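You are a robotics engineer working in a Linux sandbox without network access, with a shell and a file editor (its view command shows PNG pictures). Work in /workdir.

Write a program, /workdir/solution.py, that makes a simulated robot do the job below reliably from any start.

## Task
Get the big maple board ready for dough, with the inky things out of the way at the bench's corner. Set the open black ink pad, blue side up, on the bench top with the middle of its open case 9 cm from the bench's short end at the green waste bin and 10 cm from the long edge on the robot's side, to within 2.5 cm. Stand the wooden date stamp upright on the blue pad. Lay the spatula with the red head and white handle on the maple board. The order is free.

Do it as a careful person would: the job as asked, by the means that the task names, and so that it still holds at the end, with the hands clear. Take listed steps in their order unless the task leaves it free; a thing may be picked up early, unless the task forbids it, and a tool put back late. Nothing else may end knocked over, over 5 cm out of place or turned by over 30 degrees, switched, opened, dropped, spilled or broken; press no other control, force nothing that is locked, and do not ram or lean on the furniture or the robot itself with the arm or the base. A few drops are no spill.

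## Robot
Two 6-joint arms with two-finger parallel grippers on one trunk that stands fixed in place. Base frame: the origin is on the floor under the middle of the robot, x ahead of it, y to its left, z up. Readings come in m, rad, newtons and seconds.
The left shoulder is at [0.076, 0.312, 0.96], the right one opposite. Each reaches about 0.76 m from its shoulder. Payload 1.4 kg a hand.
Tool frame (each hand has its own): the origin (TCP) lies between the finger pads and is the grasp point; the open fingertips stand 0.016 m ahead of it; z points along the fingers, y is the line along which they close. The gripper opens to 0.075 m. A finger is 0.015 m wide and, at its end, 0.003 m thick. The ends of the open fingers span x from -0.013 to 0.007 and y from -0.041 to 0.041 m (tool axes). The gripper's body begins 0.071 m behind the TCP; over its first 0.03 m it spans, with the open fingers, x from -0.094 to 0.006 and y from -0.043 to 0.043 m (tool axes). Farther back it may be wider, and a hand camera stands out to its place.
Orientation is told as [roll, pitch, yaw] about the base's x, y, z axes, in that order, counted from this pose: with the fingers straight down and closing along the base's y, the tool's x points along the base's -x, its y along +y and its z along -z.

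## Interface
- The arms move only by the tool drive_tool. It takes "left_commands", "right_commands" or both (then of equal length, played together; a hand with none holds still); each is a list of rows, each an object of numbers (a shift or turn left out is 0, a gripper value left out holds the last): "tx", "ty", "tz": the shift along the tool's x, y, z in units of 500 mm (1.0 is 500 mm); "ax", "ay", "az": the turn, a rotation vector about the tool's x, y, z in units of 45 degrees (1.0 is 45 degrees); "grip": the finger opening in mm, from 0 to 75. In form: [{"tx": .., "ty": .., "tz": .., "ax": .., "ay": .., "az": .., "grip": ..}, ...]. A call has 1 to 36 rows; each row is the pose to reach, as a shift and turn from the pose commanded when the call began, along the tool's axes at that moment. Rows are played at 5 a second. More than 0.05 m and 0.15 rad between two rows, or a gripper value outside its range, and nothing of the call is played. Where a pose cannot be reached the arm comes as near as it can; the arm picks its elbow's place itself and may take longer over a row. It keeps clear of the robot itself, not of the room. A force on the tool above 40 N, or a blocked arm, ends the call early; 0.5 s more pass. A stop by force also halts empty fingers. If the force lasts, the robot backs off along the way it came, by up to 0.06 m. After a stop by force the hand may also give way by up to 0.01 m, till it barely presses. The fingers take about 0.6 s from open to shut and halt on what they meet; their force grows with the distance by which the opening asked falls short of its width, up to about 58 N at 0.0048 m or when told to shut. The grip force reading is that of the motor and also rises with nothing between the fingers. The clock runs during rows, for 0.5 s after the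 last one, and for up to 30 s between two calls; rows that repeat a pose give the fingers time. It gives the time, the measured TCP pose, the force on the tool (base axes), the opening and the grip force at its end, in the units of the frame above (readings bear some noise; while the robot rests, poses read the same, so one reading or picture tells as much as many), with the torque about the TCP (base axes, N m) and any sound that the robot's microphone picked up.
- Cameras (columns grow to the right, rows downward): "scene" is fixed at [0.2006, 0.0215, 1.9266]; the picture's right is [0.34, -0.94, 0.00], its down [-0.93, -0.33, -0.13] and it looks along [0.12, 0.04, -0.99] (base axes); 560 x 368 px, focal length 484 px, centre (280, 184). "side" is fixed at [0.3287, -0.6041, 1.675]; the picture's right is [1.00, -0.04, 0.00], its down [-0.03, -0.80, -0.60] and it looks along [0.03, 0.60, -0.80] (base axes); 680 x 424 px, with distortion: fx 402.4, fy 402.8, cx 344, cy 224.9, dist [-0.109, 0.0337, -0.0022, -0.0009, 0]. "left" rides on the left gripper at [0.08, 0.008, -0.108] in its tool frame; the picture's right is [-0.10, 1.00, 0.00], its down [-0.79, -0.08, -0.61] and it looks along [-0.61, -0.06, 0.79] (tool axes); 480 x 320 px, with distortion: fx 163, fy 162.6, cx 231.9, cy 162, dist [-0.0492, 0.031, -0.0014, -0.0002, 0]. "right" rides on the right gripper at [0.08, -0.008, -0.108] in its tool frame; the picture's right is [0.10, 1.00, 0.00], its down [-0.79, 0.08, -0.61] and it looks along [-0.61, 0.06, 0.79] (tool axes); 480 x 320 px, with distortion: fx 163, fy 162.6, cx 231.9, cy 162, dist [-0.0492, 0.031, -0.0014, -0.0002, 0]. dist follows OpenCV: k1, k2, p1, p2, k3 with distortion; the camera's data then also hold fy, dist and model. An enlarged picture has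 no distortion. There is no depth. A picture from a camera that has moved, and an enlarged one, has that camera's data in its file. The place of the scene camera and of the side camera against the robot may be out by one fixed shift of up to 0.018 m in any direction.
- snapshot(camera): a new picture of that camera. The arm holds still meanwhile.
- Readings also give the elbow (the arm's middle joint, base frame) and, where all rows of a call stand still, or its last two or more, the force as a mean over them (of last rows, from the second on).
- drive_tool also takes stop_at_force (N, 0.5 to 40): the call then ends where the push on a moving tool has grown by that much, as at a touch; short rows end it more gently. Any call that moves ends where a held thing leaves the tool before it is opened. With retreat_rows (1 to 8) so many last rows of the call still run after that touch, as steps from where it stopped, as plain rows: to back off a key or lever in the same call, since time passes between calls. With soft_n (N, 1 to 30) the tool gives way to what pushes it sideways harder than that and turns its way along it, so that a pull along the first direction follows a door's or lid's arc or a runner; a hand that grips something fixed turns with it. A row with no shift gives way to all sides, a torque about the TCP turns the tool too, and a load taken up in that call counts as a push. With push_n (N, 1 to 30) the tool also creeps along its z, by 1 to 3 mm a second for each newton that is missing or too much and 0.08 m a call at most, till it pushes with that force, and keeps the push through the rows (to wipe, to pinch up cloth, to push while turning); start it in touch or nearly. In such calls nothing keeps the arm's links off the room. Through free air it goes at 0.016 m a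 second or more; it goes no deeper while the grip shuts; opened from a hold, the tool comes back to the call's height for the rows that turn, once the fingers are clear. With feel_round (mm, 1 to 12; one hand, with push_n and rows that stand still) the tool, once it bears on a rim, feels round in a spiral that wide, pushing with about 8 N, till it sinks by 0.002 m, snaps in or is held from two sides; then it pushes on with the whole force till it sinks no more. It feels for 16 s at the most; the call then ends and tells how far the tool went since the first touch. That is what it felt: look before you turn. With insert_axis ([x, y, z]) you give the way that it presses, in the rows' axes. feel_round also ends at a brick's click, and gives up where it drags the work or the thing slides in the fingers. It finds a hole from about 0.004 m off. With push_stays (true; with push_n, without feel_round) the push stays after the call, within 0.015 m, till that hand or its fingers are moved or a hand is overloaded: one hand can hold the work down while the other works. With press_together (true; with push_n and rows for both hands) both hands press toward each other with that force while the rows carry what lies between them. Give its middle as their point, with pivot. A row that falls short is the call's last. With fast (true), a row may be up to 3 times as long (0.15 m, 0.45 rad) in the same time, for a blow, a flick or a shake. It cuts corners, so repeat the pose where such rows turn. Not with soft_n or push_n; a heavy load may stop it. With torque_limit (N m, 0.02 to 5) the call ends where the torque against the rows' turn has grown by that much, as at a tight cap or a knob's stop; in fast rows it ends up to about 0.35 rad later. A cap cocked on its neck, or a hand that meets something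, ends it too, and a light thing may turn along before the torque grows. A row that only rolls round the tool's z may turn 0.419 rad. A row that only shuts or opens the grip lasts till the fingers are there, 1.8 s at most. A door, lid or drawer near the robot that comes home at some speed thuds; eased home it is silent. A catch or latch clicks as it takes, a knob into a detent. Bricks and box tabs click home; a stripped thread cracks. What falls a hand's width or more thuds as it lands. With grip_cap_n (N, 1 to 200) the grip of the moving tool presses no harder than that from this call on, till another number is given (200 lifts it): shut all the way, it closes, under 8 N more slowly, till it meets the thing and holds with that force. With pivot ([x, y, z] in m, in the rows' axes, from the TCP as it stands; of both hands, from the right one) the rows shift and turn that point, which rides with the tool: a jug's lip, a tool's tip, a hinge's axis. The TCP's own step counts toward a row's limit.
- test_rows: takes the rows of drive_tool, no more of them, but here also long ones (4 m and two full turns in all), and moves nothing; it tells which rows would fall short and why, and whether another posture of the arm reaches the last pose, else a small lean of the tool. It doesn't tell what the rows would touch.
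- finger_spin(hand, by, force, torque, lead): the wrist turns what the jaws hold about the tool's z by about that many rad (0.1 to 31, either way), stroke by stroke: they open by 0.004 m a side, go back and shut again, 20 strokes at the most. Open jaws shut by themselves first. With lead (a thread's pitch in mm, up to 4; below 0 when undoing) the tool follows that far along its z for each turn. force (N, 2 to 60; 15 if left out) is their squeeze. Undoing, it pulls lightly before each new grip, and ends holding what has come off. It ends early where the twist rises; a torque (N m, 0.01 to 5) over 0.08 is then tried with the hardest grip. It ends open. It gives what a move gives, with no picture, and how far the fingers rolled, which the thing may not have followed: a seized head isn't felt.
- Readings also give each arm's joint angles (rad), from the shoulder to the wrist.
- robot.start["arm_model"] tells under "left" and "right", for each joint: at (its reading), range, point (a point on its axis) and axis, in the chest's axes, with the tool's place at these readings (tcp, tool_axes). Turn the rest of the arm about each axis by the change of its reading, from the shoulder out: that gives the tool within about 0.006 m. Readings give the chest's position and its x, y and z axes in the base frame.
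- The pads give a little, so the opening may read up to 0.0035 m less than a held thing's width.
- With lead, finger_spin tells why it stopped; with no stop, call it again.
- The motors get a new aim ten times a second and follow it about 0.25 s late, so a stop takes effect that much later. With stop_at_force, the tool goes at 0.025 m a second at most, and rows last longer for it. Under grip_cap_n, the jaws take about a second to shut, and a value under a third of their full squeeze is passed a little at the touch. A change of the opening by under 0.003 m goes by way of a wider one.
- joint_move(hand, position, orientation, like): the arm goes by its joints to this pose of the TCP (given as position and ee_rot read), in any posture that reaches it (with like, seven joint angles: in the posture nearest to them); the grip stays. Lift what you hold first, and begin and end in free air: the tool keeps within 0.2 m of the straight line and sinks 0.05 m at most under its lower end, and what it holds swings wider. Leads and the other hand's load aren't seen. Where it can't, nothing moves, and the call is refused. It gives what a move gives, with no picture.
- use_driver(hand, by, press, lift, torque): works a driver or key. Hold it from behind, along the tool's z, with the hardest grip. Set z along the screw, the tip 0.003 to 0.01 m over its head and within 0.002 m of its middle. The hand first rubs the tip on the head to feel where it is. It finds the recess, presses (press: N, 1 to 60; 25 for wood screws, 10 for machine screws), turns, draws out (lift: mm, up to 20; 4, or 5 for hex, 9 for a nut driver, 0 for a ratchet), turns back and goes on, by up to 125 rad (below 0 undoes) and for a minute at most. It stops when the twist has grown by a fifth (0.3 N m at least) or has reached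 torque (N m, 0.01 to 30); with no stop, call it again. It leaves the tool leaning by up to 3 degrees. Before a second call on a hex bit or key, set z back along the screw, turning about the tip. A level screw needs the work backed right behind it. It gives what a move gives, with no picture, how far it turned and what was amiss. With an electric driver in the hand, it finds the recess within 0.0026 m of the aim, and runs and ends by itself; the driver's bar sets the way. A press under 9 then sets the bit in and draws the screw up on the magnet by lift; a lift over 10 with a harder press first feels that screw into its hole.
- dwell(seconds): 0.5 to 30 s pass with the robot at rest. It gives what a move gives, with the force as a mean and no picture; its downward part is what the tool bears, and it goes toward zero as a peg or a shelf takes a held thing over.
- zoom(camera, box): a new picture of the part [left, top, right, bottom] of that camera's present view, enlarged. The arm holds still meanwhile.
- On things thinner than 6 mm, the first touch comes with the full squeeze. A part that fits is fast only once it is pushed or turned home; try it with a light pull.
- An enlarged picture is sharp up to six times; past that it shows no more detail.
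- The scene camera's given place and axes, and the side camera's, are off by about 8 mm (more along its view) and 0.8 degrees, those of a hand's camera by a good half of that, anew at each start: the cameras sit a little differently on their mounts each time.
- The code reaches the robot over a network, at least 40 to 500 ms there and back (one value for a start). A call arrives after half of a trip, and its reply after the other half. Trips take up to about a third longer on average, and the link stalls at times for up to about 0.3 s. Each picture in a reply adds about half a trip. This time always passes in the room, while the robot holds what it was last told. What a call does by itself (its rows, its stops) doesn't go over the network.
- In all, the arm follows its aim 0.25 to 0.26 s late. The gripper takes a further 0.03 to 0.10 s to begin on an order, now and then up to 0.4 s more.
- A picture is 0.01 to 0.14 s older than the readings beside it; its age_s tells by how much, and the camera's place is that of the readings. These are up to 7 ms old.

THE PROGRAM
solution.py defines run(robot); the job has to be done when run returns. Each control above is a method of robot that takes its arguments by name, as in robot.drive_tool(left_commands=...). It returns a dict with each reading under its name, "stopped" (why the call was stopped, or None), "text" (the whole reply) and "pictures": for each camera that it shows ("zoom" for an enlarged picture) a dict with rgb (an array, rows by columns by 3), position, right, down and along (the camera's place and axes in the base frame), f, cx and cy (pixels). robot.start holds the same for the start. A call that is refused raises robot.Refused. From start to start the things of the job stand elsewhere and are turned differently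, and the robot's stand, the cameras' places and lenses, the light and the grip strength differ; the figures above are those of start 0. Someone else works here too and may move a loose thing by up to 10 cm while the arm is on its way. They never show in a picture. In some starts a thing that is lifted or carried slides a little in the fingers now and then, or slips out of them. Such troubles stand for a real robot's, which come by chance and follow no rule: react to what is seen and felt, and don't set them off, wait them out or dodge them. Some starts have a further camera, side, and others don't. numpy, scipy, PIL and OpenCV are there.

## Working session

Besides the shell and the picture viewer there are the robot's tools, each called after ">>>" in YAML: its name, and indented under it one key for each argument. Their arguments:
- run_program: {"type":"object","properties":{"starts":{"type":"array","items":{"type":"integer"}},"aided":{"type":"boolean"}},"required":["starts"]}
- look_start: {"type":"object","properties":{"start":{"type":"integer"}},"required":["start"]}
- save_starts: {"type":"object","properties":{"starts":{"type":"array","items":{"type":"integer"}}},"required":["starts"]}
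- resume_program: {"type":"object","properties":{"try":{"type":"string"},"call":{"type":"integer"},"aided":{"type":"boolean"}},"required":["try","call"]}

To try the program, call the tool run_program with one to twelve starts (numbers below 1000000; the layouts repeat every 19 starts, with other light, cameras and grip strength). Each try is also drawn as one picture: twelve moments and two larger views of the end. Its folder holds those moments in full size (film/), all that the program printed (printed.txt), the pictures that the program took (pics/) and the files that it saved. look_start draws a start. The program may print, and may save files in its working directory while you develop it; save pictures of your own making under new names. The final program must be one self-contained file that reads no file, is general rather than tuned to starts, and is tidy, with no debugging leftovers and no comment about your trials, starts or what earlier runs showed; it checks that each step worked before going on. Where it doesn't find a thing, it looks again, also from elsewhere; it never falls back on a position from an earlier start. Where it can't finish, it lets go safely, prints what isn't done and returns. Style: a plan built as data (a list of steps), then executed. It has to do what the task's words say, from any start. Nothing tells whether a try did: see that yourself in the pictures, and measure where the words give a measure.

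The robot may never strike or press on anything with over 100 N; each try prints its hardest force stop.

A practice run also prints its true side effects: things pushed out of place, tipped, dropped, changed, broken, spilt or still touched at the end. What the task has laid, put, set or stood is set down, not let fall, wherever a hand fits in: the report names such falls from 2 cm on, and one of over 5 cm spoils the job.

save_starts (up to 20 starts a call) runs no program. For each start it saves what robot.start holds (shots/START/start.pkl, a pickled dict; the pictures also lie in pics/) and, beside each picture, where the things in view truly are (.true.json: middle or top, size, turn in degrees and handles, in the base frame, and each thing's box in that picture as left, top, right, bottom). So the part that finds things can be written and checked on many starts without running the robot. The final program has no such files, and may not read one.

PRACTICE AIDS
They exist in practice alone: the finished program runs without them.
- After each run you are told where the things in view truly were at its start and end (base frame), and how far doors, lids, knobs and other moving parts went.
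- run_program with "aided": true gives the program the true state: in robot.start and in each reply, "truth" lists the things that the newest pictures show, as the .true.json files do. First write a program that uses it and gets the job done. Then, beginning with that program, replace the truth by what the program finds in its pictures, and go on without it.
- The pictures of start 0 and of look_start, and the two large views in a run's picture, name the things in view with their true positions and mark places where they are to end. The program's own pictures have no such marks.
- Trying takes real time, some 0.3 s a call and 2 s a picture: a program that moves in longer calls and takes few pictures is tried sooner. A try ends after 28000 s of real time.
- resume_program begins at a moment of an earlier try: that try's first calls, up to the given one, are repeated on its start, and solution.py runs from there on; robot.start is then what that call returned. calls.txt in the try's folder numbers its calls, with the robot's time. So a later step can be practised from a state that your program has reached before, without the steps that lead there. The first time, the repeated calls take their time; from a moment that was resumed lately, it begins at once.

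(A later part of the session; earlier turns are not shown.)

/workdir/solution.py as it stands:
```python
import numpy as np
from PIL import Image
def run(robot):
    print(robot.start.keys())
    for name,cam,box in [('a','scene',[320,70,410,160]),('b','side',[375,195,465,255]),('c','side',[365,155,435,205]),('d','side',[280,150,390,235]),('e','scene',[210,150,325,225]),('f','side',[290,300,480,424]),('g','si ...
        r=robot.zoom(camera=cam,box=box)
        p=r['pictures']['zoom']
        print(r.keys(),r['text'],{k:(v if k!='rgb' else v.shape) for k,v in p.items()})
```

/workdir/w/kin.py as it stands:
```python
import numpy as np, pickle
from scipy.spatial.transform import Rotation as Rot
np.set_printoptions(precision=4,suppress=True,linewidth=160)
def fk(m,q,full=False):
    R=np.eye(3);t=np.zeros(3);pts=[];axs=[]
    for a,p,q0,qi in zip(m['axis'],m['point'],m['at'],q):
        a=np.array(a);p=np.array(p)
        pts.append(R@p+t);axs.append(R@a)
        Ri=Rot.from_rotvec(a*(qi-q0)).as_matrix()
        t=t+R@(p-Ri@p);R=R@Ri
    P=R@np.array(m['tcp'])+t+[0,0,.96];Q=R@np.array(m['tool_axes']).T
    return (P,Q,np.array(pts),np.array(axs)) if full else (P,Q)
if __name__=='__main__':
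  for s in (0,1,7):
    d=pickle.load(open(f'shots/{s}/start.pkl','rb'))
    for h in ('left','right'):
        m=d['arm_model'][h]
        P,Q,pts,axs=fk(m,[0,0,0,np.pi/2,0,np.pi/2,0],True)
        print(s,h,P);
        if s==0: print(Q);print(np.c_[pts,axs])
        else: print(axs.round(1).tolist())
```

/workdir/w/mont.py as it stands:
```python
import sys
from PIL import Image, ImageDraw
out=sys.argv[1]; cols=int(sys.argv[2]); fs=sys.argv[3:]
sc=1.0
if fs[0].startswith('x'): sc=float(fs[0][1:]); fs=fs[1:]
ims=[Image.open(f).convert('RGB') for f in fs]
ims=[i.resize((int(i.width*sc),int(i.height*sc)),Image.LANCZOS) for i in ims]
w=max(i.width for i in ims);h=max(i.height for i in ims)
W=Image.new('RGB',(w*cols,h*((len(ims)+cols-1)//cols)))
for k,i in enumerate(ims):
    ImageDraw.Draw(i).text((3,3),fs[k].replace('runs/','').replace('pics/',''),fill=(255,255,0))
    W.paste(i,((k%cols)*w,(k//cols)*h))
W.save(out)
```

```bash
cd /workdir; cat > w/lib0.py <<'EOF'
import numpy as np, cv2
from scipy.spatial.transform import Rotation as Rot
np.set_printoptions(precision=4,suppress=True,linewidth=160)
DOWN=np.diag([-1.,1.,-1.])
def rot(axis,a): return Rot.from_euler(axis,a).as_matrix()
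def ori(yaw,lean,spin=0.): return rot('z',yaw)@rot('y',-lean)@rot('z',spin)@DOWN
def ik(hand,p,R):
    s=1 if hand=='right' else -1
    W=p-0.044*R[:,0]-0.1663*R[:,2]-np.array([0.06,-0.3*s,0.96])
    q1=np.arctan2(W[1],W[0]); A=rot('z',-q1); W=A@W; Q=A@R
    z=Q[:,2]; pit=np.arctan2(-z[2],z[0]); side=np.arcsin(np.clip(z[1],-1,1))
    r=W[0]-0.02-0.074*np.cos(pit); h=W[2]+0.074*np.sin(pit)
    L1=.264;L2=np.hypot(.245,.06);d=np.hypot(r,h)
    c=(d*d-L1*L1-L2*L2)/(2*L1*L2)
    if abs(c)>1: return None
    e=np.arccos(c); q2=np.arctan2(r,h)-np.arctan2(L2*np.sin(e),L1+L2*c)
    q3=e+np.arctan2(.06,.245); q4=pit-q2-q3+np.pi/2
    B=(rot('y',pit)@rot('z',side)).T@Q
    q6=np.arctan2(B[2,1],B[1,1])
    return np.array([s*q1,q2,0,q3,q4,np.pi/2-s*side,s*q6]),d
class Arm:
    def __init__(s,robot,hand):
        s.r=robot;s.h=hand;s.take(robot.start); s.cp=s.p.copy(); s.cR=s.R.copy()
    def take(s,d):
        h=s.h;s.d=d;s.p=np.array(d[h+'_position']);s.R=Rot.from_euler('xyz',d[h+'_ee_rot']).as_matrix()@DOWN
        s.gap=d[h+'_finger_gap'];s.F=np.array(d[h+'_contact_force']);s.gf=d[h+'_gripper_force']
    def go(s,p,R=None,grip=None,step=0.03,hold=0,tag='',**kw):
        R=s.cR if R is None else R
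        p=np.array(p,float)
        dp=s.cR.T@(p-s.cp);rv=Rot.from_matrix(s.cR.T@R).as_rotvec()
        n=int(max(1,np.ceil(np.linalg.norm(dp)/step),np.ceil(np.linalg.norm(rv)/0.12)))
        rows=[]
        for k in list(range(1,n+1))+[n]*hold:
            v=np.r_[dp*k/n/0.5,rv*k/n/(np.pi/4)]
            row=dict(zip(['tx','ty','tz','ax','ay','az'],map(float,v)))
            if grip is not None: row['grip']=grip
            rows.append(row)
        d=s.r.drive_tool(**{s.h+'_commands':rows},**kw)
        s.take(d);s.cp=p;s.cR=R
        print(tag,'t',d['t'],'cmd',p,'err',(s.p-p)*1000,'rot',np.degrees(Rot.from_matrix(s.R@R.T).as_rotvec()).round(1),'F',s.F,'gap',s.gap,s.gf,'stop',d['stopped'],list(d['pictures']))
        if d['stopped']: print(d['text']); s.cp=s.p.copy()
        return d
def proj(c,P):
    P=np.atleast_2d(P)-c['position'];x=P@c['right']/(P@c['along']);y=P@c['down']/(P@c['along'])
    if 'dist' in c:
        k1,k2,p1,p2,k3=c['dist'];r2=x*x+y*y;g=1+k1*r2+k2*r2*r2
        x,y=x*g+2*p1*x*y+p2*(r2+2*x*x),y*g+p1*(r2+2*y*y)+2*p2*x*y
    return np.c_[c['f']*x+c['cx'],c.get('fy',c['f'])*y+c['cy']]
def zoomat(robot,cam,P,half):
    c=robot.start['pictures'][cam];u,v=proj(c,P)[0];h=half*c['f']/np.linalg.norm(np.array(P)-c['position'])
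    H,W=c['rgb'].shape[:2]
    return robot.zoom(camera=cam,box=[int(max(0,u-h*1.5)),int(max(0,v-h)),int(min(W,u+h*1.5)),int(min(H,v+h))])
def truth(d,name,key='centre'):
    for t in d['truth']:
        if t['name']==name and key in t: return t
EOF
cat > w/t.py <<'EOF'
exec(open('w/lib0.py').read()); exec(open('w/kin.py').read().split('if __name')[0])
d=pickle.load(open('shots/0/start.pkl','rb'))
for h in('left','right'):
    q=np.array([.3,.7,0,1.2,.6,1.2,.5]);P,Q=fk(d['arm_model'][h],q);print(ik(h,P,Q))
for z in (0.89,0.925,0.97,1.03):
  out=[]
  for lean in (0,10,20,30,40,50,60,70,80):
    rs=[r for r in np.arange(.1,.8,.005) if (a:=ik('right',np.array([.06+r,-.3,z]),ori(0,np.radians(lean)))) and a[1]<.505 and abs(a[0][4])<1.5]
    out.append((lean,round(float(rs[0]),3),round(float(rs[-1]),3)))
  print(z,out)
EOF
python3 w/t.py
cat > w/e1.py <<'EOF'
def run(robot):
    print(type(robot.start['truth']))
    a=Arm(robot,'right')
    c=np.array(truth(robot.start,'ink pad')['centre'])
    d=a.go(a.cp+[0,0,0.12]); print(d['text'])
    R=ori(0,np.radians(25))
    lid=c+[-0.037,0,0]
    a.go([lid[0],lid[1],1.0],R,hold=2)
    d=robot.snapshot(camera='right');print(d['text'])
    robot.zoom(camera='right',box=[120,100,360,260])
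    zoomat(robot,'side',a.p,0.08)
    a.go([lid[0],lid[1],0.96],R,grip=0,hold=2)
    robot.zoom(camera='right',box=[120,100,360,260])
    for nm,xy in (('lid',lid[:2]),('board',lid[:2]+[-0.07,0])):
        a.go([*xy,0.96],R,hold=1)
        for z in np.arange(0.945,0.914,-0.003):
            a.go([*xy,z],R,hold=2,tag=nm)
        zoomat(robot,'side',a.p,0.06)
        robot.zoom(camera='right',box=[160,90,310,190])
        a.go([*xy,0.96],R)
EOF
cat w/lib0.py w/e1.py > solution.py
```

```text
(array([0.3002, 0.7   , 0.    , 1.1999, 0.6   , 1.2   , 0.5002]), np.float64(0.45796541282866277))
(array([0.3   , 0.7001, 0.    , 1.1998, 0.6   , 1.1999, 0.5   ]), np.float64(0.45797649779015887))
0.89 [(0, 0.1, 0.45), (10, 0.1, 0.49), (20, 0.1, 0.535), (30, 0.1, 0.58), (40, 0.1, 0.625), (50, 0.1, 0.665), (60, 0.125, 0.7), (70, 0.145, 0.73), (80, 0.1, 0.75)]
0.925 [(0, 0.1, 0.43), (10, 0.1, 0.475), (20, 0.1, 0.52), (30, 0.1, 0.565), (40, 0.1, 0.61), (50, 0.1, 0.655), (60, 0.125, 0.695), (70, 0.145, 0.725), (80, 0.16, 0.75)]
0.97 [(0, 0.1, 0.385), (10, 0.1, 0.45), (20, 0.1, 0.495), (30, 0.1, 0.545), (40, 0.1, 0.59), (50, 0.1, 0.64), (60, 0.125, 0.68), (70, 0.145, 0.715), (80, 0.16, 0.74)]Traceback (most recent call last):
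  File "/workdir/w/t.py", line 9, in <module>
    out.append((lean,round(float(rs[0]),3),round(float(rs[-1]),3)))
                                 ~~^^^
IndexError: list index out of range
```

>>> run_program:
  starts: [0]
  aided: true

```text
start 0: the program ran to its end; ended at 42 s after 37 calls; force stops 0; side effects: none; picture: runs/003_start0/film.png
truly, at the start (base frame, m): ink pad middle [0.534, -0.049, 0.918], turned 90.0 degrees; maple bench middle [0.669, 1.07, 0.44], turned 90.0 degrees; date stamp middle [0.502, 0.067, 0.949], turned 21.0 degrees; ink pad top [0.57, -0.049, 0.924], turned 90.0 degrees; red spatula middle [0.32, 0.097, 0.884], turned -90.0 degrees; maple board top [0.484, 0.179, 0.91], turned 90.0 degrees; proofing basket middle [0.513, 0.551, 0.971], turned 80.0 degrees; proofing basket middle [0.513, 0.55, 0.952], turned 80.0 degrees; proofing basket middle [0.513, 0.55, 0.932], turned 80.0 degrees; proofing basket middle [0.513, 0.55, 0.913], turned 80.0 degrees; measuring jug middle [0.4, 0.84, 0.952], turned 110.0 degrees; maple board middle [0.504, 0.149, 0.895], turned 90.0 degrees; small white loaf middle [0.692, -0.098, 0.924]
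truly, at the end (base frame, m): ink pad middle [0.535, -0.049, 0.918], turned 90.0 degrees; maple bench middle [0.669, 1.07, 0.44], turned 90.0 degrees; date stamp middle [0.502, 0.067, 0.949], turned 21.0 degrees; ink pad top [0.571, -0.049, 0.924], turned 90.0 degrees; red spatula middle [0.32, 0.097, 0.884], turned -90.0 degrees; maple board top [0.484, 0.179, 0.91], turned 90.0 degrees; maple board middle [0.504, 0.149, 0.895], turned 90.0 degrees; small white loaf middle [0.692, -0.098, 0.924]; proofing basket middle [0.513, 0.551, 0.971], turned 80.0 degrees; small sourdough loaf middle [0.711, 0.033, 0.907]; proofing basket middle [0.513, 0.55, 0.952], turned 80.0 degrees; proofing basket middle [0.513, 0.55, 0.932], turned 80.0 degrees; proofing basket middle [0.513, 0.55, 0.913], turned 80.0 degrees; ringed sourdough loaf middle [0.723, 0.185, 0.908]; measuring jug middle [0.4, 0.84, 0.952], turned 110.0 degrees; tall white loaf middle [0.843, -0.137, 0.933]
0. ] F [4.7 3.7 6. ] gap 0.0 42.6 stop None []
lid t 16.7 cmd [ 0.497 -0.049  0.93 ] err [-0.2 -0.8 10.4] rot [ 0.2 -0.4  0.1] F [5.4 3.6 6. ] gap 0.0 42.3 stop None []
lid t 18.0 cmd [ 0.497 -0.049  0.927] err [-0.3 -0.6 13.2] rot [ 0.4 -0.6  0.1] F [4.3 3.7 6.8] gap 0.0 43.2 stop None []
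lid t 19.3 cmd [ 0.497 -0.049  0.924] err [-0.3 -0.8 16.1] rot [ 0.5 -0.8 -0. ] F [3.3 2.8 7.6] gap 0.0 42.4 stop None []
lid t 20.6 cmd [ 0.497 -0.049  0.921] err [-0.4 -0.5 18.9] rot [ 0.6 -0.9  0. ] F [3.5 2.6 8.3] gap 0.0 42.6 stop None []
lid t 21.9 cmd [ 0.497 -0.049  0.918] err [-0.7 -0.3 21.7] rot [ 0.8 -1.4  0.1] F [2.5 1.8 8.8] gap 0.0 42.6 stop None []
lid t 23.1 cmd [ 0.497 -0.049  0.915] err [-0.4 -0.9 24.4] rot [ 0.9 -1.5  0. ] F [2.3 1.5 9.9] gap 0.0 42.8 stop None []
 t 24.7 cmd [ 0.497 -0.049  0.96 ] err [ 0.6 -1.7  1.7] rot [ 0.2 -0.5 -0. ] F [-10.7  -7.2  -4.4] gap 0.0 42.5 stop None []
 t 26.2 cmd [ 0.427 -0.049  0.96 ] err [-1.  -1.2 -4.1] rot [-0.3  0.8  0.3] F [7.3 4.3 1.6] gap 0.0 42.7 stop None []
board t 27.5 cmd [ 0.427 -0.049  0.945] err [ 0.1 -0.3 -1.7] rot [-0.1  0.6  0.4] F [4.1 2.  1.2] gap 0.0 42.9 stop None []
board t 28.8 cmd [ 0.427 -0.049  0.942] err [-0.4 -0.3 -2.6] rot [-0.1  0.6  0.2] F [3.7 1.2 1.8] gap 0.0 42.7 stop None []
board t 30.1 cmd [ 0.427 -0.049  0.939] err [-0.2  0.2 -1.9] rot [-0.   0.5  0.3] F [3.5 1.9 1.2] gap 0.0 42.5 stop None []
board t 31.4 cmd [ 0.427 -0.049  0.936] err [-0.1  0.2  0.8] rot [-0.   0.4  0.3] F [5.7 3.8 3.4] gap 0.0 42.6 stop None []
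board t 32.6 cmd [ 0.427 -0.049  0.933] err [-0.1  0.2  3.6] rot [0.1 0.3 0.2] F [5.8 4.2 5.2] gap 0.0 42.5 stop None []
board t 33.9 cmd [ 0.427 -0.049  0.93 ] err [-0.1  0.2  6.4] rot [0.2 0.1 0.2] F [5. 4. 5.] gap 0.0 42.6 stop None []
board t 35.2 cmd [ 0.427 -0.049  0.927] err [-0.1  0.1  9.2] rot [ 0.3 -0.2  0.2] F [4.1 3.4 6.2] gap 0.0 42.4 stop None []
board t 36.5 cmd [ 0.427 -0.049  0.924] err [-0.4  0.1 12. ] rot [ 0.6 -0.5  0.3] F [3.6 2.6 7.1] gap 0.0 43.0 stop None []
board t 37.8 cmd [ 0.427 -0.049  0.921] err [-0.3 -0.2 14.7] rot [ 0.6 -0.5  0.3] F [3.  2.8 7.6] gap 0.0 42.7 stop None []
board t 39.0 cmd [ 0.427 -0.049  0.918] err [-0.4 -0.4 17.6] rot [ 0.9 -0.9  0.2] F [1.6 1.2 7.6] gap 0.0 42.3 stop None []
board t 40.3 cmd [ 0.427 -0.049  0.915] err [-0.5 -0.4 20.5] rot [ 1.  -1.1  0.2] F [1.2 1.2 9.7] gap 0.0 42.5 stop None []
 t 41.9 cmd [ 0.427 -0.049  0.96 ] err [-1.5 -1.   5.6] rot [ 0.5 -0.4  0.3] F [-6.3 -4.9 -4. ] gap 0.0 42.8 stop None []
```

```bash
cd /workdir; head -42 runs/003_start0/printed.txt | cut -c1-200; ls runs/003_start0/pics | grep png; python3 w/mont.py w/a.png 3 $(ls runs/003_start0/pics/*.png | tail -n +5)
```

```text
<class 'list'>
 t 1.6 cmd [ 0.3801 -0.4095  1.0047] err [ 5.1 -0.6  0.7] rot [-0.5 -1.6 -0. ] F [-6.8  1.7 -4.2] gap 0.0751 0.0 stop None []
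t: 1.6
left_position: [0.2365, 0.4626, 1.0344]
left_ee_rot: [0.009, 0.002, 0.005]
left_contact_force: [-0.2, 0.1, -0.4]
left_torque: [-0.01, -0.04, 0.0]
left_finger_gap: 0.0751
left_gripper_force: 0.1
left_joint angles: [-0.632, 0.024, 0.0, 1.585, 1.531, 1.58, -0.625]
left_elbow: [0.0812, 0.3149, 1.224]
right_position: [0.3852, -0.4101, 1.0054]
right_ee_rot: [-0.019, -0.035, 0.012]
right_contact_force: [-6.8, 1.7, -4.2]
right_torque: [-0.05, -0.24, -0.01]
right_finger_gap: 0.0751
right_gripper_force: 0.0
right_joint angles: [-0.286, 0.421, 0.0, 1.208, 1.475, 1.578, -0.298]
right_elbow: [0.1821, -0.336, 1.2011]
right joints allow a turn about the tool's z of: [2.443, -1.745]
chest position: [-0.0001, 0.0002, 0.96]
chest axes: [[1.0, 0.0, 0.0], [0.0, 1.0, 0.0], [0.0, 0.0, 1.0]]
 t 5.3 cmd [ 0.497 -0.049  1.   ] err [10.4  5.4 10.8] rot [ 2.3 -3.3  0.1] F [-9.1 -6.6 -6.8] gap 0.0751 0.1 stop None []
taken
 t 7.6 cmd [ 0.497 -0.049  0.96 ] err [ -0.   -0.3 -10.5] rot [-0.8  1.5  0.1] F [10.9  8.3  4.1] gap 0.0 42.4 stop None []
 t 9.0 cmd [ 0.497 -0.049  0.96 ] err [ -0.1  -0.4 -10.6] rot [-0.8  1.4  0.2] F [11.1  6.9  3. ] gap 0.0 42.4 stop None []
lid t 10.2 cmd [ 0.497 -0.049  0.945] err [-0.4 -0.6 -3.7] rot [-0.3  0.4  0.1] F [4.3 1.9 1.8] gap 0.0 43.1 stop None []
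lid t 11.5 cmd [ 0.497 -0.049  0.942] err [-0.2 -0.6 -0.9] rot [-0.2  0.3  0.1] F [5.3 3.6 2.3] gap 0.0 42.9 stop None []
lid t 12.8 cmd [ 0.497 -0.049  0.939] err [-0.2 -0.7  1.9] rot [-0.1  0.2  0.1] F [6.7 3.1 3.6] gap 0.0 42.5 stop None []
lid t 14.1 cmd [ 0.497 -0.049  0.936] err [-0.4 -0.4  4.7] rot [-0.   0.   0.1] F [5.9 3.4 4.4] gap 0.0 42.8 stop None []
lid t 15.4 cmd [ 0.497 -0.049  0.933] err [-0.4 -0.3  7.5] rot [ 0.1 -0.2  0. ] F [4.7 3.7 6. ] gap 0.0 42.6 stop None []
lid t 16.7 cmd [ 0.497 -0.049  0.93 ] err [-0.2 -0.8 10.4] rot [ 0.2 -0.4  0.1] F [5.4 3.6 6. ] gap 0.0 42.3 stop None []
lid t 18.0 cmd [ 0.497 -0.049  0.927] err [-0.3 -0.6 13.2] rot [ 0.4 -0.6  0.1] F [4.3 3.7 6.8] gap 0.0 43.2 stop None []
lid t 19.3 cmd [ 0.497 -0.049  0.924] err [-0.3 -0.8 16.1] rot [ 0.5 -0.8 -0. ] F [3.3 2.8 7.6] gap 0.0 42.4 stop None []
lid t 20.6 cmd [ 0.497 -0.049  0.921] err [-0.4 -0.5 18.9] rot [ 0.6 -0.9  0. ] F [3.5 2.6 8.3] gap 0.0 42.6 stop None []
lid t 21.9 cmd [ 0.497 -0.049  0.918] err [-0.7 -0.3 21.7] rot [ 0.8 -1.4  0.1] F [2.5 1.8 8.8] gap 0.0 42.6 stop None []
lid t 23.1 cmd [ 0.497 -0.049  0.915] err [-0.4 -0.9 24.4] rot [ 0.9 -1.5  0. ] F [2.3 1.5 9.9] gap 0.0 42.8 stop None []
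 t 24.7 cmd [ 0.497 -0.049  0.96 ] err [ 0.6 -1.7  1.7] rot [ 0.2 -0.5 -0. ] F [-10.7  -7.2  -4.4] gap 0.0 42.5 stop None []
 t 26.2 cmd [ 0.427 -0.049  0.96 ] err [-1.  -1.2 -4.1] rot [-0.3  0.8  0.3] F [7.3 4.3 1.6] gap 0.0 42.7 stop None []
board t 27.5 cmd [ 0.427 -0.049  0.945] err [ 0.1 -0.3 -1.7] rot [-0.1  0.6  0.4] F [4.1 2.  1.2] gap 0.0 42.9 stop None []
board t 28.8 cmd [ 0.427 -0.049  0.942] err [-0.4 -0.3 -2.6] rot [-0.1  0.6  0.2] F [3.7 1.2 1.8] gap 0.0 42.7 stop None []
board t 30.1 cmd [ 0.427 -0.049  0.939] err [-0.2  0.2 -1.9] rot [-0.   0.5  0.3] F [3.5 1.9 1.2] gap 0.0 42.5 stop None []
000_left.png
000_right.png
000_scene.png
000_side.png
004_right.png
005_zoom.png
006_zoom.png
008_zoom.png
024_zoom.png
025_zoom.png
042_zoom.png
043_zoom.png
```

View /workdir/w/a.png

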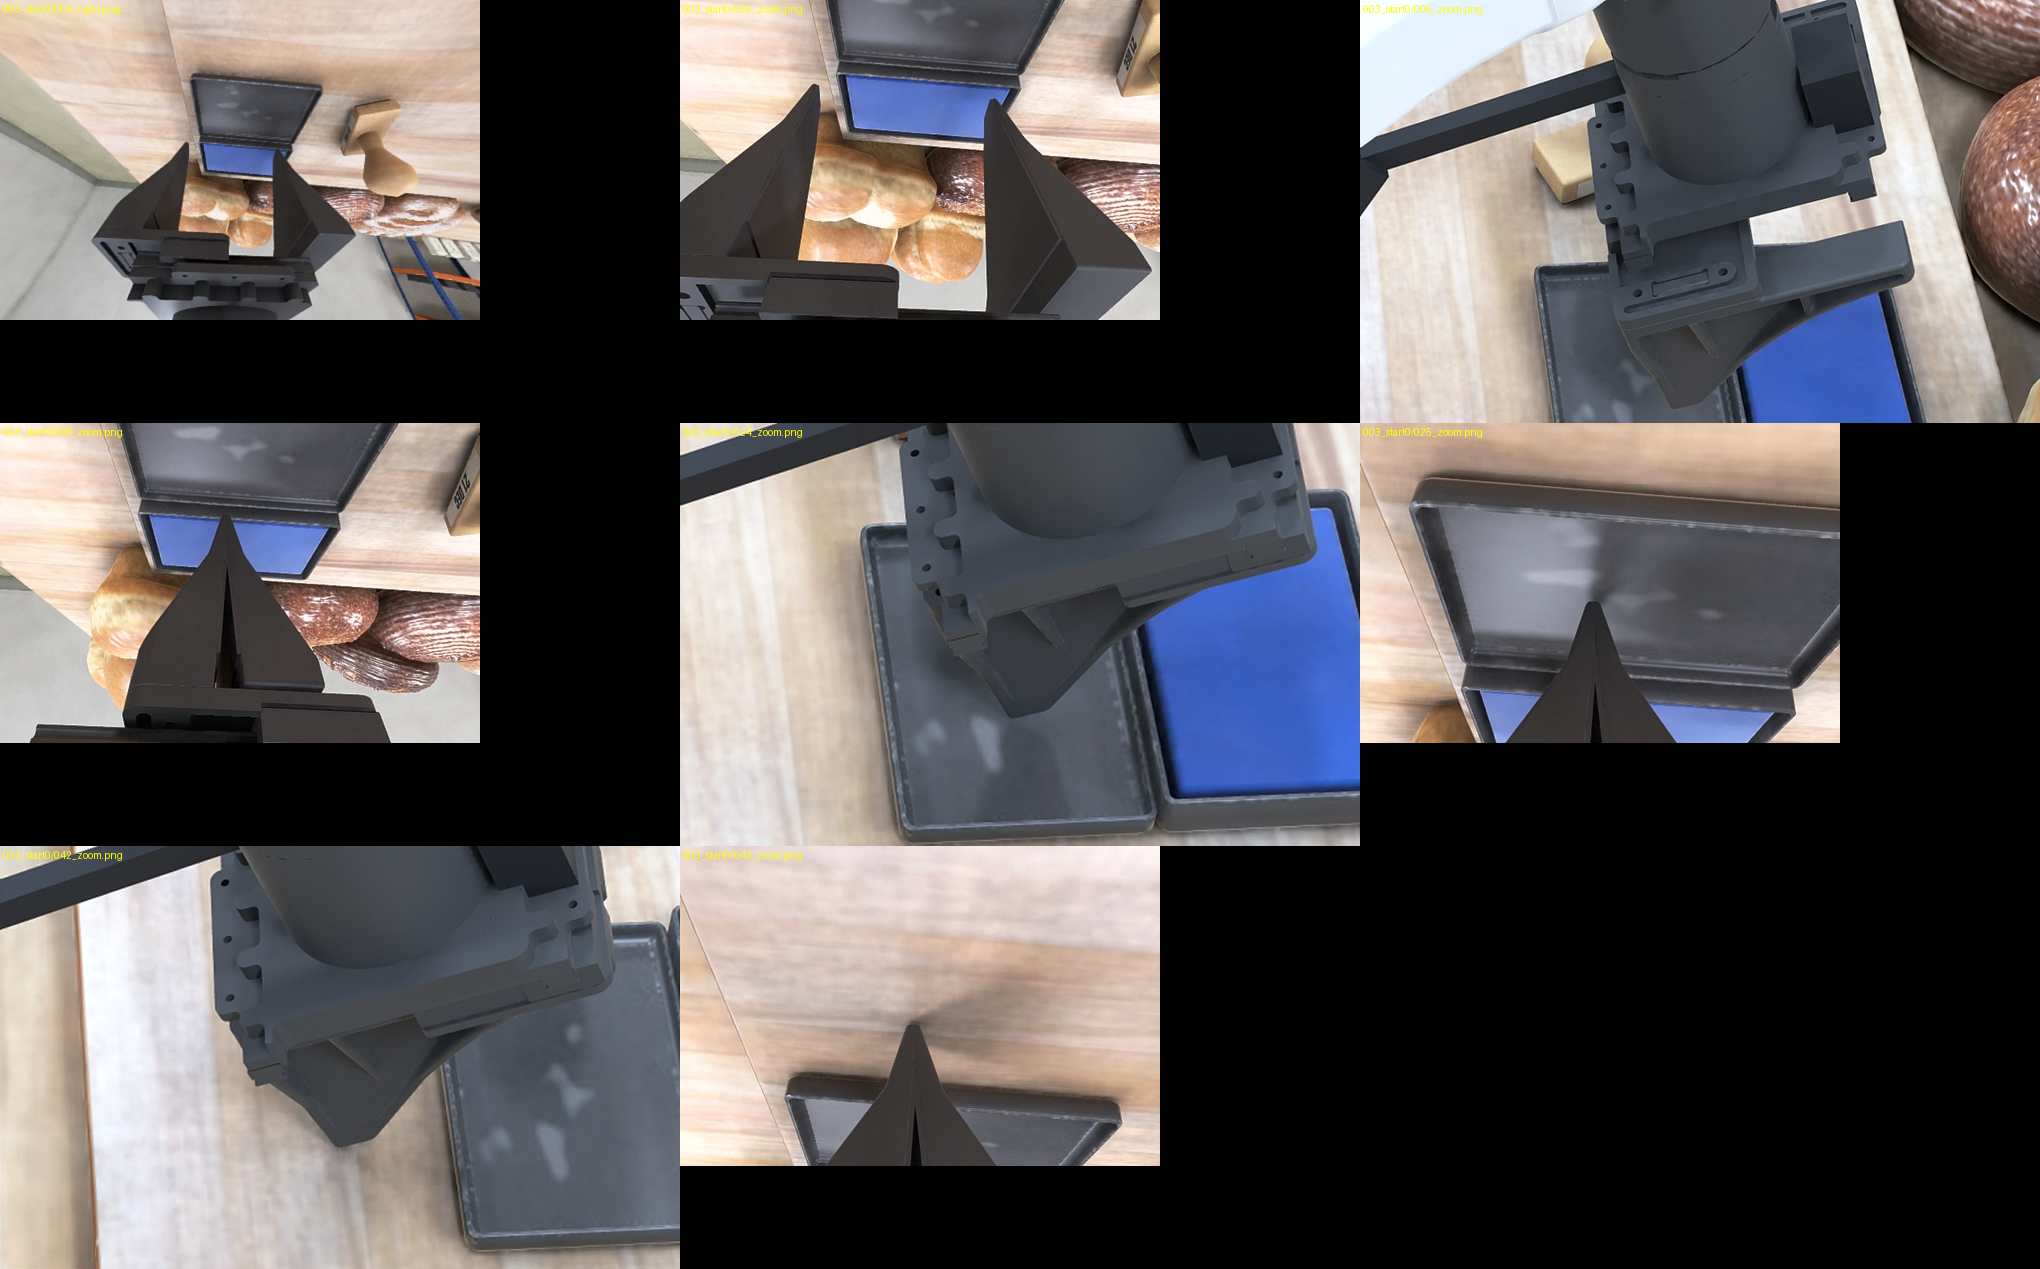

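```bash
cd /workdir; cat > w/e2.py <<'EOF'
def T(robot,tag):
    d=robot.snapshot(camera='scene');print('   TRUTH',tag,truth(d,'ink pad'))
def run(robot):
    a=Arm(robot,'right')
    c=np.array(truth(robot.start,'ink pad')['centre'])
    a.go(a.cp+[0,0,0.12])
    R=ori(0,np.radians(20))
    g=c[:2]+[-0.024,-0.054]
    a.go([*g,0.98],R,grip=30,hold=2)
    a.go([*g,0.955],R,hold=2,step=0.005)
    robot.zoom(camera='right',box=[160,90,310,190])
    a.go([*g,0.928],R,hold=2,step=0.003)
    robot.zoom(camera='right',box=[160,90,310,190])
    d=a.go([*g,0.928],R,grip=0,hold=4);print(d['text'])
    robot.zoom(camera='right',box=[160,90,310,190]);T(robot,'closed')
    for z in (0.945,0.96,0.98,1.0):
        a.go([*g,z],R,hold=2,step=0.004);T(robot,z)
    robot.zoom(camera='right',box=[160,70,400,230])
    zoomat(robot,'side',a.p,0.09)
    robot.dwell(seconds=5);T(robot,'dwell')
    a.go([*g,0.93],R,hold=2,step=0.004);T(robot,'down')
    a.go([*g,0.93],R,grip=20,hold=2);
    a.go([*g,0.98],R,hold=2);T(robot,'end')
EOF
cat w/lib0.py w/e2.py > solution.py
```

```text
(no output)
```

>>> run_program:
  starts: [0]
  aided: true

```text
start 0: the program ran to its end; ended at 38 s after 26 calls; force stops 0; side effects: none; picture: runs/004_start0/film.png
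truly, at the start (base frame, m): ink pad middle [0.534, -0.049, 0.918], turned 90.0 degrees; maple bench middle [0.669, 1.07, 0.44], turned 90.0 degrees; date stamp middle [0.502, 0.067, 0.949], turned 21.0 degrees; ink pad top [0.57, -0.049, 0.924], turned 90.0 degrees; red spatula middle [0.32, 0.097, 0.884], turned -90.0 degrees; maple board top [0.484, 0.179, 0.91], turned 90.0 degrees; proofing basket middle [0.513, 0.551, 0.971], turned 80.0 degrees; proofing basket middle [0.513, 0.55, 0.952], turned 80.0 degrees; proofing basket middle [0.513, 0.55, 0.932], turned 80.0 degrees; proofing basket middle [0.513, 0.55, 0.913], turned 80.0 degrees; measuring jug middle [0.4, 0.84, 0.952], turned 110.0 degrees; maple board middle [0.504, 0.149, 0.895], turned 90.0 degrees; small white loaf middle [0.692, -0.098, 0.924]
truly, at the end (base frame, m): ink pad middle [0.489, -0.029, 0.918], turned 84.0 degrees; maple bench middle [0.669, 1.07, 0.44], turned 90.0 degrees; date stamp middle [0.502, 0.067, 0.949], turned 21.0 degrees; ink pad top [0.525, -0.033, 0.924], turned 84.0 degrees; red spatula middle [0.32, 0.097, 0.884], turned -90.0 degrees; maple board top [0.484, 0.179, 0.91], turned 90.0 degrees; small white loaf middle [0.692, -0.098, 0.924]; small sourdough loaf middle [0.711, 0.033, 0.907]; maple board middle [0.504, 0.149, 0.895], turned 90.0 degrees; tall white loaf middle [0.843, -0.137, 0.933]; proofing basket middle [0.513, 0.551, 0.971], turned 80.0 degrees; proofing basket middle [0.513, 0.55, 0.952], turned 80.0 degrees; proofing basket middle [0.513, 0.55, 0.932], turned 80.0 degrees; proofing basket middle [0.513, 0.55, 0.913], turned 80.0 degrees; ringed sourdough loaf middle [0.723, 0.185, 0.908]; leaf-scored sourdough loaf middle [0.817,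 0.142, 0.927]
]
right_contact_force: [4.4, 2.7, 4.6]
right_mean force: [5.2, 2.31, 4.31]
right_torque: [0.02, 0.14, 0.06]
right_finger_gap: 0.0
right_gripper_force: 44.4
right_joint angles: [0.426, 0.756, 0.0, 0.96, 1.086, 1.698, 0.403]
right_elbow: [0.2431, -0.2171, 1.1522]
right joints allow a turn about the tool's z of: [1.571, -2.443]
chest position: [-0.0001, 0.0002, 0.96]
chest axes: [[1.0, 0.0, 0.0], [0.0, 1.0, 0.0], [0.0, 0.0, 1.0]]
   TRUTH closed {'name': 'ink pad', 'centre': [0.489, -0.029, 0.918], 'size': [0.11, 0.144, 0.016], 'yaw': 84.0, 'tilt': 0, 'foot_top_z': [0.91, 0.926]}
 t 15.5 cmd [ 0.51  -0.103  0.945] err [-0.5  1.4  2.7] rot [ 0.9 -0.5  0.1] F [-5.6 -2.8 -2.3] gap 0.0 44.0 stop None []
   TRUTH 0.945 {'name': 'ink pad', 'centre': [0.489, -0.029, 0.918], 'size': [0.11, 0.144, 0.016], 'yaw': 84.0, 'tilt': 0, 'foot_top_z': [0.91, 0.926]}
 t 17.6 cmd [ 0.51  -0.103  0.96 ] err [-0.4  0.9  2.9] rot [ 0.8 -0.5  0.2] F [-7.2 -3.8 -2. ] gap 0.0 44.7 stop None []
   TRUTH 0.96 {'name': 'ink pad', 'centre': [0.489, -0.029, 0.918], 'size': [0.11, 0.144, 0.016], 'yaw': 84.0, 'tilt': 0, 'foot_top_z': [0.91, 0.926]}
 t 20.2 cmd [ 0.51  -0.103  0.98 ] err [0.4 1.1 3.5] rot [ 0.9 -0.6  0.1] F [-1.8 -0.2 -0.6] gap 0.0 44.2 stop None []
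   TRUTH 0.98 {'name': 'ink pad', 'centre': [0.489, -0.029, 0.918], 'size': [0.11, 0.144, 0.016], 'yaw': 84.0, 'tilt': 0, 'foot_top_z': [0.91, 0.926]}
 t 22.8 cmd [ 0.51  -0.103  1.   ] err [47.2 22.7 10.6] rot [  5.8 -11.6   0.2] F [-20.5  -9.5 -15. ] gap 0.0 44.5 stop None []
   TRUTH 1.0 {'name': 'ink pad', 'centre': [0.489, -0.029, 0.918], 'size': [0.11, 0.144, 0.016], 'yaw': 84.0, 'tilt': 0, 'foot_top_z': [0.91, 0.926]}
   TRUTH dwell {'name': 'ink pad', 'centre': [0.489, -0.029, 0.918], 'size': [0.11, 0.144, 0.016], 'yaw': 84.0, 'tilt': 0, 'foot_top_z': [0.91, 0.926]}
 t 34.8 cmd [ 0.51  -0.103  0.93 ] err [55.6 27.   9.6] rot [  5.1 -10.5   0.2] F [5.1 1.7 4.9] gap 0.0 0.4 stop None []
   TRUTH down {'name': 'ink pad', 'centre': [0.489, -0.029, 0.918], 'size': [0.11, 0.144, 0.016], 'yaw': 84.0, 'tilt': 0, 'foot_top_z': [0.91, 0.926]}
 t 36.5 cmd [ 0.51  -0.103  0.93 ] err [56.6 29.8 10.4] rot [  5.9 -10.7   0.4] F [1.5 0.5 2.5] gap 0.02 0.1 stop None []
 t 38.0 cmd [ 0.51  -0.103  0.98 ] err [46.6 24.   3.8] rot [  5.5 -10.1   0.3] F [-9.6 -3.  -4.2] gap 0.02 0.0 stop None []
   TRUTH end {'name': 'ink pad', 'centre': [0.489, -0.029, 0.918], 'size': [0.11, 0.144, 0.016], 'yaw': 84.0, 'tilt': 0, 'foot_top_z': [0.91, 0.926]}
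```

```bash
cd /workdir; D=$(ls -d runs/* | tail -1); grep -v "^left\|^chest" $D/printed.txt | cut -c1-200 | head -24; python3 w/mont.py w/a.png 3 x0.75 $(ls $D/pics/*zoom.png)
```

```text
 t 1.6 cmd [ 0.3801 -0.4095  1.0047] err [ 4.4 -0.6 -0. ] rot [-0.4 -1.4 -0. ] F [-5.7  1.5 -3.8] gap 0.0751 0.0 stop None []
 t 5.2 cmd [ 0.51  -0.103  0.98 ] err [-1.2 -1.5  1.1] rot [ 0.2 -0.1  0.1] F [-11.8  -6.4  -6.4] gap 0.0297 0.1 stop None []
 t 7.5 cmd [ 0.51  -0.103  0.955] err [-0.1 -1.1 -6.3] rot [-0.4  1.   0. ] F [7.6 3.1 2.7] gap 0.0297 0.0 stop None []
 t 10.7 cmd [ 0.51  -0.103  0.928] err [-0.1 -0.8  6.9] rot [ 0.1 -0.1  0. ] F [2.3 1.  2.9] gap 0.0297 0.1 stop None []
 t 12.9 cmd [ 0.51  -0.103  0.928] err [1.9 3.4 7. ] rot [ 1.2 -0.7  0.3] F [4.4 2.7 4.6] gap 0.0 44.4 stop None []
t: 12.9
right_position: [0.5119, -0.0996, 0.935]
right_ee_rot: [0.023, -0.361, -0.003]
right_contact_force: [4.4, 2.7, 4.6]
right_mean force: [5.2, 2.31, 4.31]
right_torque: [0.02, 0.14, 0.06]
right_finger_gap: 0.0
right_gripper_force: 44.4
right_joint angles: [0.426, 0.756, 0.0, 0.96, 1.086, 1.698, 0.403]
right_elbow: [0.2431, -0.2171, 1.1522]
right joints allow a turn about the tool's z of: [1.571, -2.443]
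   TRUTH closed {'name': 'ink pad', 'centre': [0.489, -0.029, 0.918], 'size': [0.11, 0.144, 0.016], 'yaw': 84.0, 'tilt': 0, 'foot_top_z': [0.91, 0.926]}
 t 15.5 cmd [ 0.51  -0.103  0.945] err [-0.5  1.4  2.7] rot [ 0.9 -0.5  0.1] F [-5.6 -2.8 -2.3] gap 0.0 44.0 stop None []
   TRUTH 0.945 {'name': 'ink pad', 'centre': [0.489, -0.029, 0.918], 'size': [0.11, 0.144, 0.016], 'yaw': 84.0, 'tilt': 0, 'foot_top_z': [0.91, 0.926]}
 t 17.6 cmd [ 0.51  -0.103  0.96 ] err [-0.4  0.9  2.9] rot [ 0.8 -0.5  0.2] F [-7.2 -3.8 -2. ] gap 0.0 44.7 stop None []
   TRUTH 0.96 {'name': 'ink pad', 'centre': [0.489, -0.029, 0.918], 'size': [0.11, 0.144, 0.016], 'yaw': 84.0, 'tilt': 0, 'foot_top_z': [0.91, 0.926]}
 t 20.2 cmd [ 0.51  -0.103  0.98 ] err [0.4 1.1 3.5] rot [ 0.9 -0.6  0.1] F [-1.8 -0.2 -0.6] gap 0.0 44.2 stop None []
   TRUTH 0.98 {'name': 'ink pad', 'centre': [0.489, -0.029, 0.918], 'size': [0.11, 0.144, 0.016], 'yaw': 84.0, 'tilt': 0, 'foot_top_z': [0.91, 0.926]}
 t 22.8 cmd [ 0.51  -0.103  1.   ] err [47.2 22.7 10.6] rot [  5.8 -11.6   0.2] F [-20.5  -9.5 -15. ] gap 0.0 44.5 stop None []
```

View /workdir/w/a.png

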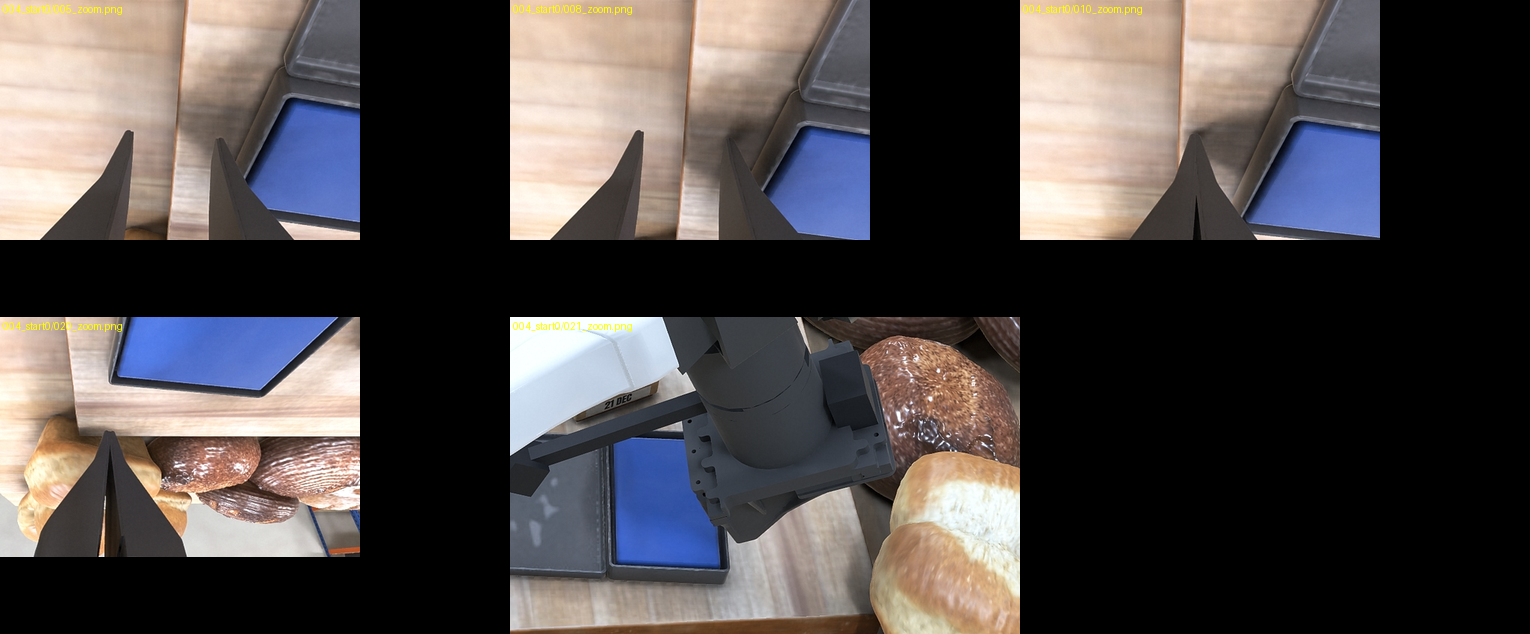

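```bash
cd /workdir; cat > w/e2.py <<'EOF'
def T(robot,tag):
    d=robot.snapshot(camera='right');t=truth(d,'ink pad');print('   TRUTH',tag,t['centre'],t['yaw'],t['tilt'],t['foot_top_z']);return t
def run(robot):
    a=Arm(robot,'right')
    c=np.array(truth(robot.start,'ink pad')['centre'])
    a.go(a.cp+[0,0,0.10])
    R=ori(0,np.radians(25))
    a.go([c[0]-.05,c[1]-.05,0.975],R,grip=30,hold=2)
    t=T(robot,'there');c=np.array(t['centre']);yaw=np.radians(t['yaw']-90)
    R=ori(yaw,np.radians(18))
    g=(c+rot('z',yaw)@[-0.024,-0.054,0])[:2]
    print(ik('right',np.r_[g,.98],R))
    a.go([*g,0.955],R,hold=2,step=0.005)
    a.go([*g,0.928],R,hold=2,step=0.003)
    robot.zoom(camera='right',box=[160,90,310,190])
    d=a.go([*g,0.928],R,grip=0,hold=4)
    robot.zoom(camera='right',box=[160,90,310,190]);T(robot,'closed')
    for z in (0.945,0.96,0.98):
        a.go([*g,z],R,grip=0,hold=2,step=0.004);T(robot,z)
    robot.zoom(camera='right',box=[160,70,400,230])
    zoomat(robot,'side',a.p,0.09)
    a.go([*g,z],R,grip=0,hold=25,step=0.004);T(robot,'dwell')
    a.go([*g,0.93],R,grip=0,hold=2,step=0.004);T(robot,'down')
    a.go([*g,0.93],R,grip=20,hold=2);
    a.go([*g,0.97],R,hold=2);T(robot,'end')
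    print(' '*3000)
EOF
cat w/lib0.py w/e2.py > solution.py
python3 -c "
exec(open('w/lib0.py').read())
for z in (.98,1.0): print(ik('right',np.array([.51,-.103,z]),ori(0,np.radians(20))))
print(ik('right',np.array([.497,-.049,1.0]),ori(0,np.radians(25))))"
```

```text
(array([0.4257, 0.8382, 0.    , 0.629 , 1.3543, 1.7125, 0.4028]), np.float64(0.5065202862678839))
None
(array([0.5531, 0.8803, 0.    , 0.4797, 1.4039, 1.7947, 0.5101]), np.float64(0.5125431737584222))
```

>>> run_program:
  starts: [0]
  aided: true

```text
start 0: the program ran to its end; ended at 31 s after 24 calls; force stops 0; side effects: ink pad was let fall 3 cm into its place; picture: runs/005_start0/film.png
truly, at the start (base frame, m): ink pad middle [0.534, -0.049, 0.918], turned 90.0 degrees; maple bench middle [0.669, 1.07, 0.44], turned 90.0 degrees; date stamp middle [0.502, 0.067, 0.949], turned 21.0 degrees; ink pad top [0.57, -0.049, 0.924], turned 90.0 degrees; red spatula middle [0.32, 0.097, 0.884], turned -90.0 degrees; maple board top [0.484, 0.179, 0.91], turned 90.0 degrees; proofing basket middle [0.513, 0.551, 0.971], turned 80.0 degrees; proofing basket middle [0.513, 0.55, 0.952], turned 80.0 degrees; proofing basket middle [0.513, 0.55, 0.932], turned 80.0 degrees; proofing basket middle [0.513, 0.55, 0.913], turned 80.0 degrees; measuring jug middle [0.4, 0.84, 0.952], turned 110.0 degrees; maple board middle [0.504, 0.149, 0.895], turned 90.0 degrees; small white loaf middle [0.692, -0.098, 0.924]
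truly, at the end (base frame, m): ink pad middle [0.556, -0.055, 0.918], turned 83.0 degrees; maple bench middle [0.669, 1.07, 0.44], turned 90.0 degrees; date stamp middle [0.502, 0.067, 0.949], turned 21.0 degrees; ink pad top [0.592, -0.06, 0.924], turned 83.0 degrees; red spatula middle [0.32, 0.097, 0.884], turned -90.0 degrees; maple board top [0.484, 0.179, 0.91], turned 90.0 degrees; small white loaf middle [0.692, -0.098, 0.924]; small sourdough loaf middle [0.711, 0.033, 0.907]; maple board middle [0.504, 0.149, 0.895], turned 90.0 degrees; proofing basket middle [0.513, 0.551, 0.971], turned 80.0 degrees; proofing basket middle [0.513, 0.55, 0.952], turned 80.0 degrees; proofing basket middle [0.513, 0.55, 0.932], turned 80.0 degrees; proofing basket middle [0.513, 0.55, 0.913], turned 80.0 degrees; tall white loaf middle [0.843, -0.137, 0.933]; ringed sourdough loaf middle [0.723, 0.185, 0.908]; leaf-scored sourdough loaf middle [0.817, 0.142, 0.927]
```

```bash
cd /workdir; D=$(ls -d runs/* | tail -1); grep -v "^left\|^chest" $D/printed.txt | cut -c1-200 | head -24; python3 w/mont.py w/a.png 2 x0.9 $(ls $D/pics/*zoom.png)
```

```text
 t 1.4 cmd [ 0.3801 -0.4095  0.9847] err [-0.1  1.2 -3. ] rot [0.2 0.5 0.1] F [ 3.8 -1.6  0.1] gap 0.0751 0.0 stop None []
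 t 4.7 cmd [ 0.484 -0.099  0.975] err [-2.4 -1.7  2.7] rot [ 0.  -0.   0.2] F [-5.3 -3.5 -3.4] gap 0.0297 0.1 stop None []
   TRUTH there [0.534, -0.049, 0.918] 90.0 0 [0.91, 0.926]
(array([0.4206, 0.9373, 0.    , 0.4382, 1.4778, 1.6973, 0.4022]), np.float64(0.5137138281213707))
 t 7.5 cmd [ 0.51  -0.103  0.955] err [-0.3  0.8  3.8] rot [ 0.3 -0.7 -0.1] F [-9.  -3.5 -3.3] gap 0.0297 0.0 stop None []
 t 10.4 cmd [ 0.51  -0.103  0.928] err [-0.7  0.8 10.1] rot [ 0.3 -0.4 -0.1] F [3.1 2.2 4.2] gap 0.0297 0.1 stop None []
 t 12.6 cmd [ 0.51  -0.103  0.928] err [ 1.3  2.2 10.3] rot [ 0.6 -1.  -0.1] F [5.1 3.4 6.2] gap 0.0019 57.9 stop None []
   TRUTH closed [0.539, -0.058, 0.918] 88.0 0 [0.91, 0.926]
 t 15.2 cmd [ 0.51  -0.103  0.945] err [-1.5  1.1 -0.4] rot [ 0.2  0.1 -0.1] F [-1.5 -0.9 -1.4] gap 0.0019 57.6 stop None []
   TRUTH 0.945 [0.536, -0.059, 0.922] 87.0 2 [0.911, 0.933]
 t 17.4 cmd [ 0.51  -0.103  0.96 ] err [-1.8  0.6  0.2] rot [ 0.2  0.2 -0.1] F [-7.  -3.3 -3.1] gap 0.0019 58.7 stop None []
   TRUTH 0.96 [0.535, -0.06, 0.937] 87.0 2 [0.925, 0.948]
 t 19.9 cmd [ 0.51  -0.103  0.98 ] err [35.2 16.9 10.1] rot [ 4.2 -8.9  0. ] F [-12.5  -5.7  -7.8] gap 0.0019 58.2 stop None []
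   TRUTH 0.98 [0.565, -0.05, 0.92] 83.0 2 [0.91, 0.93]
 t 21.6 cmd [ 0.51  -0.103  0.98 ] err [45.6 21.4 14.4] rot [  5.2 -11.3  -0.1] F [5.8 2.7 1.2] gap 0.0 44.1 stop stopped in row 1 (right hand): the held thing left the tool; the commanded pose is now
t: 21.6
right_position: [0.5556, -0.0816, 0.9944]
right_ee_rot: [0.103, -0.51, -0.044]
right_contact_force: [5.8, 2.7, 1.2]
right_mean force: [-10.38, -4.76, -7.52]
right_torque: [0.01, -0.1, -0.03]
right_finger_gap: 0.0
right_gripper_force: 44.1
right_joint angles: [0.422, 0.932, 0.0, 0.44, 1.265, 1.696, 0.405]
```

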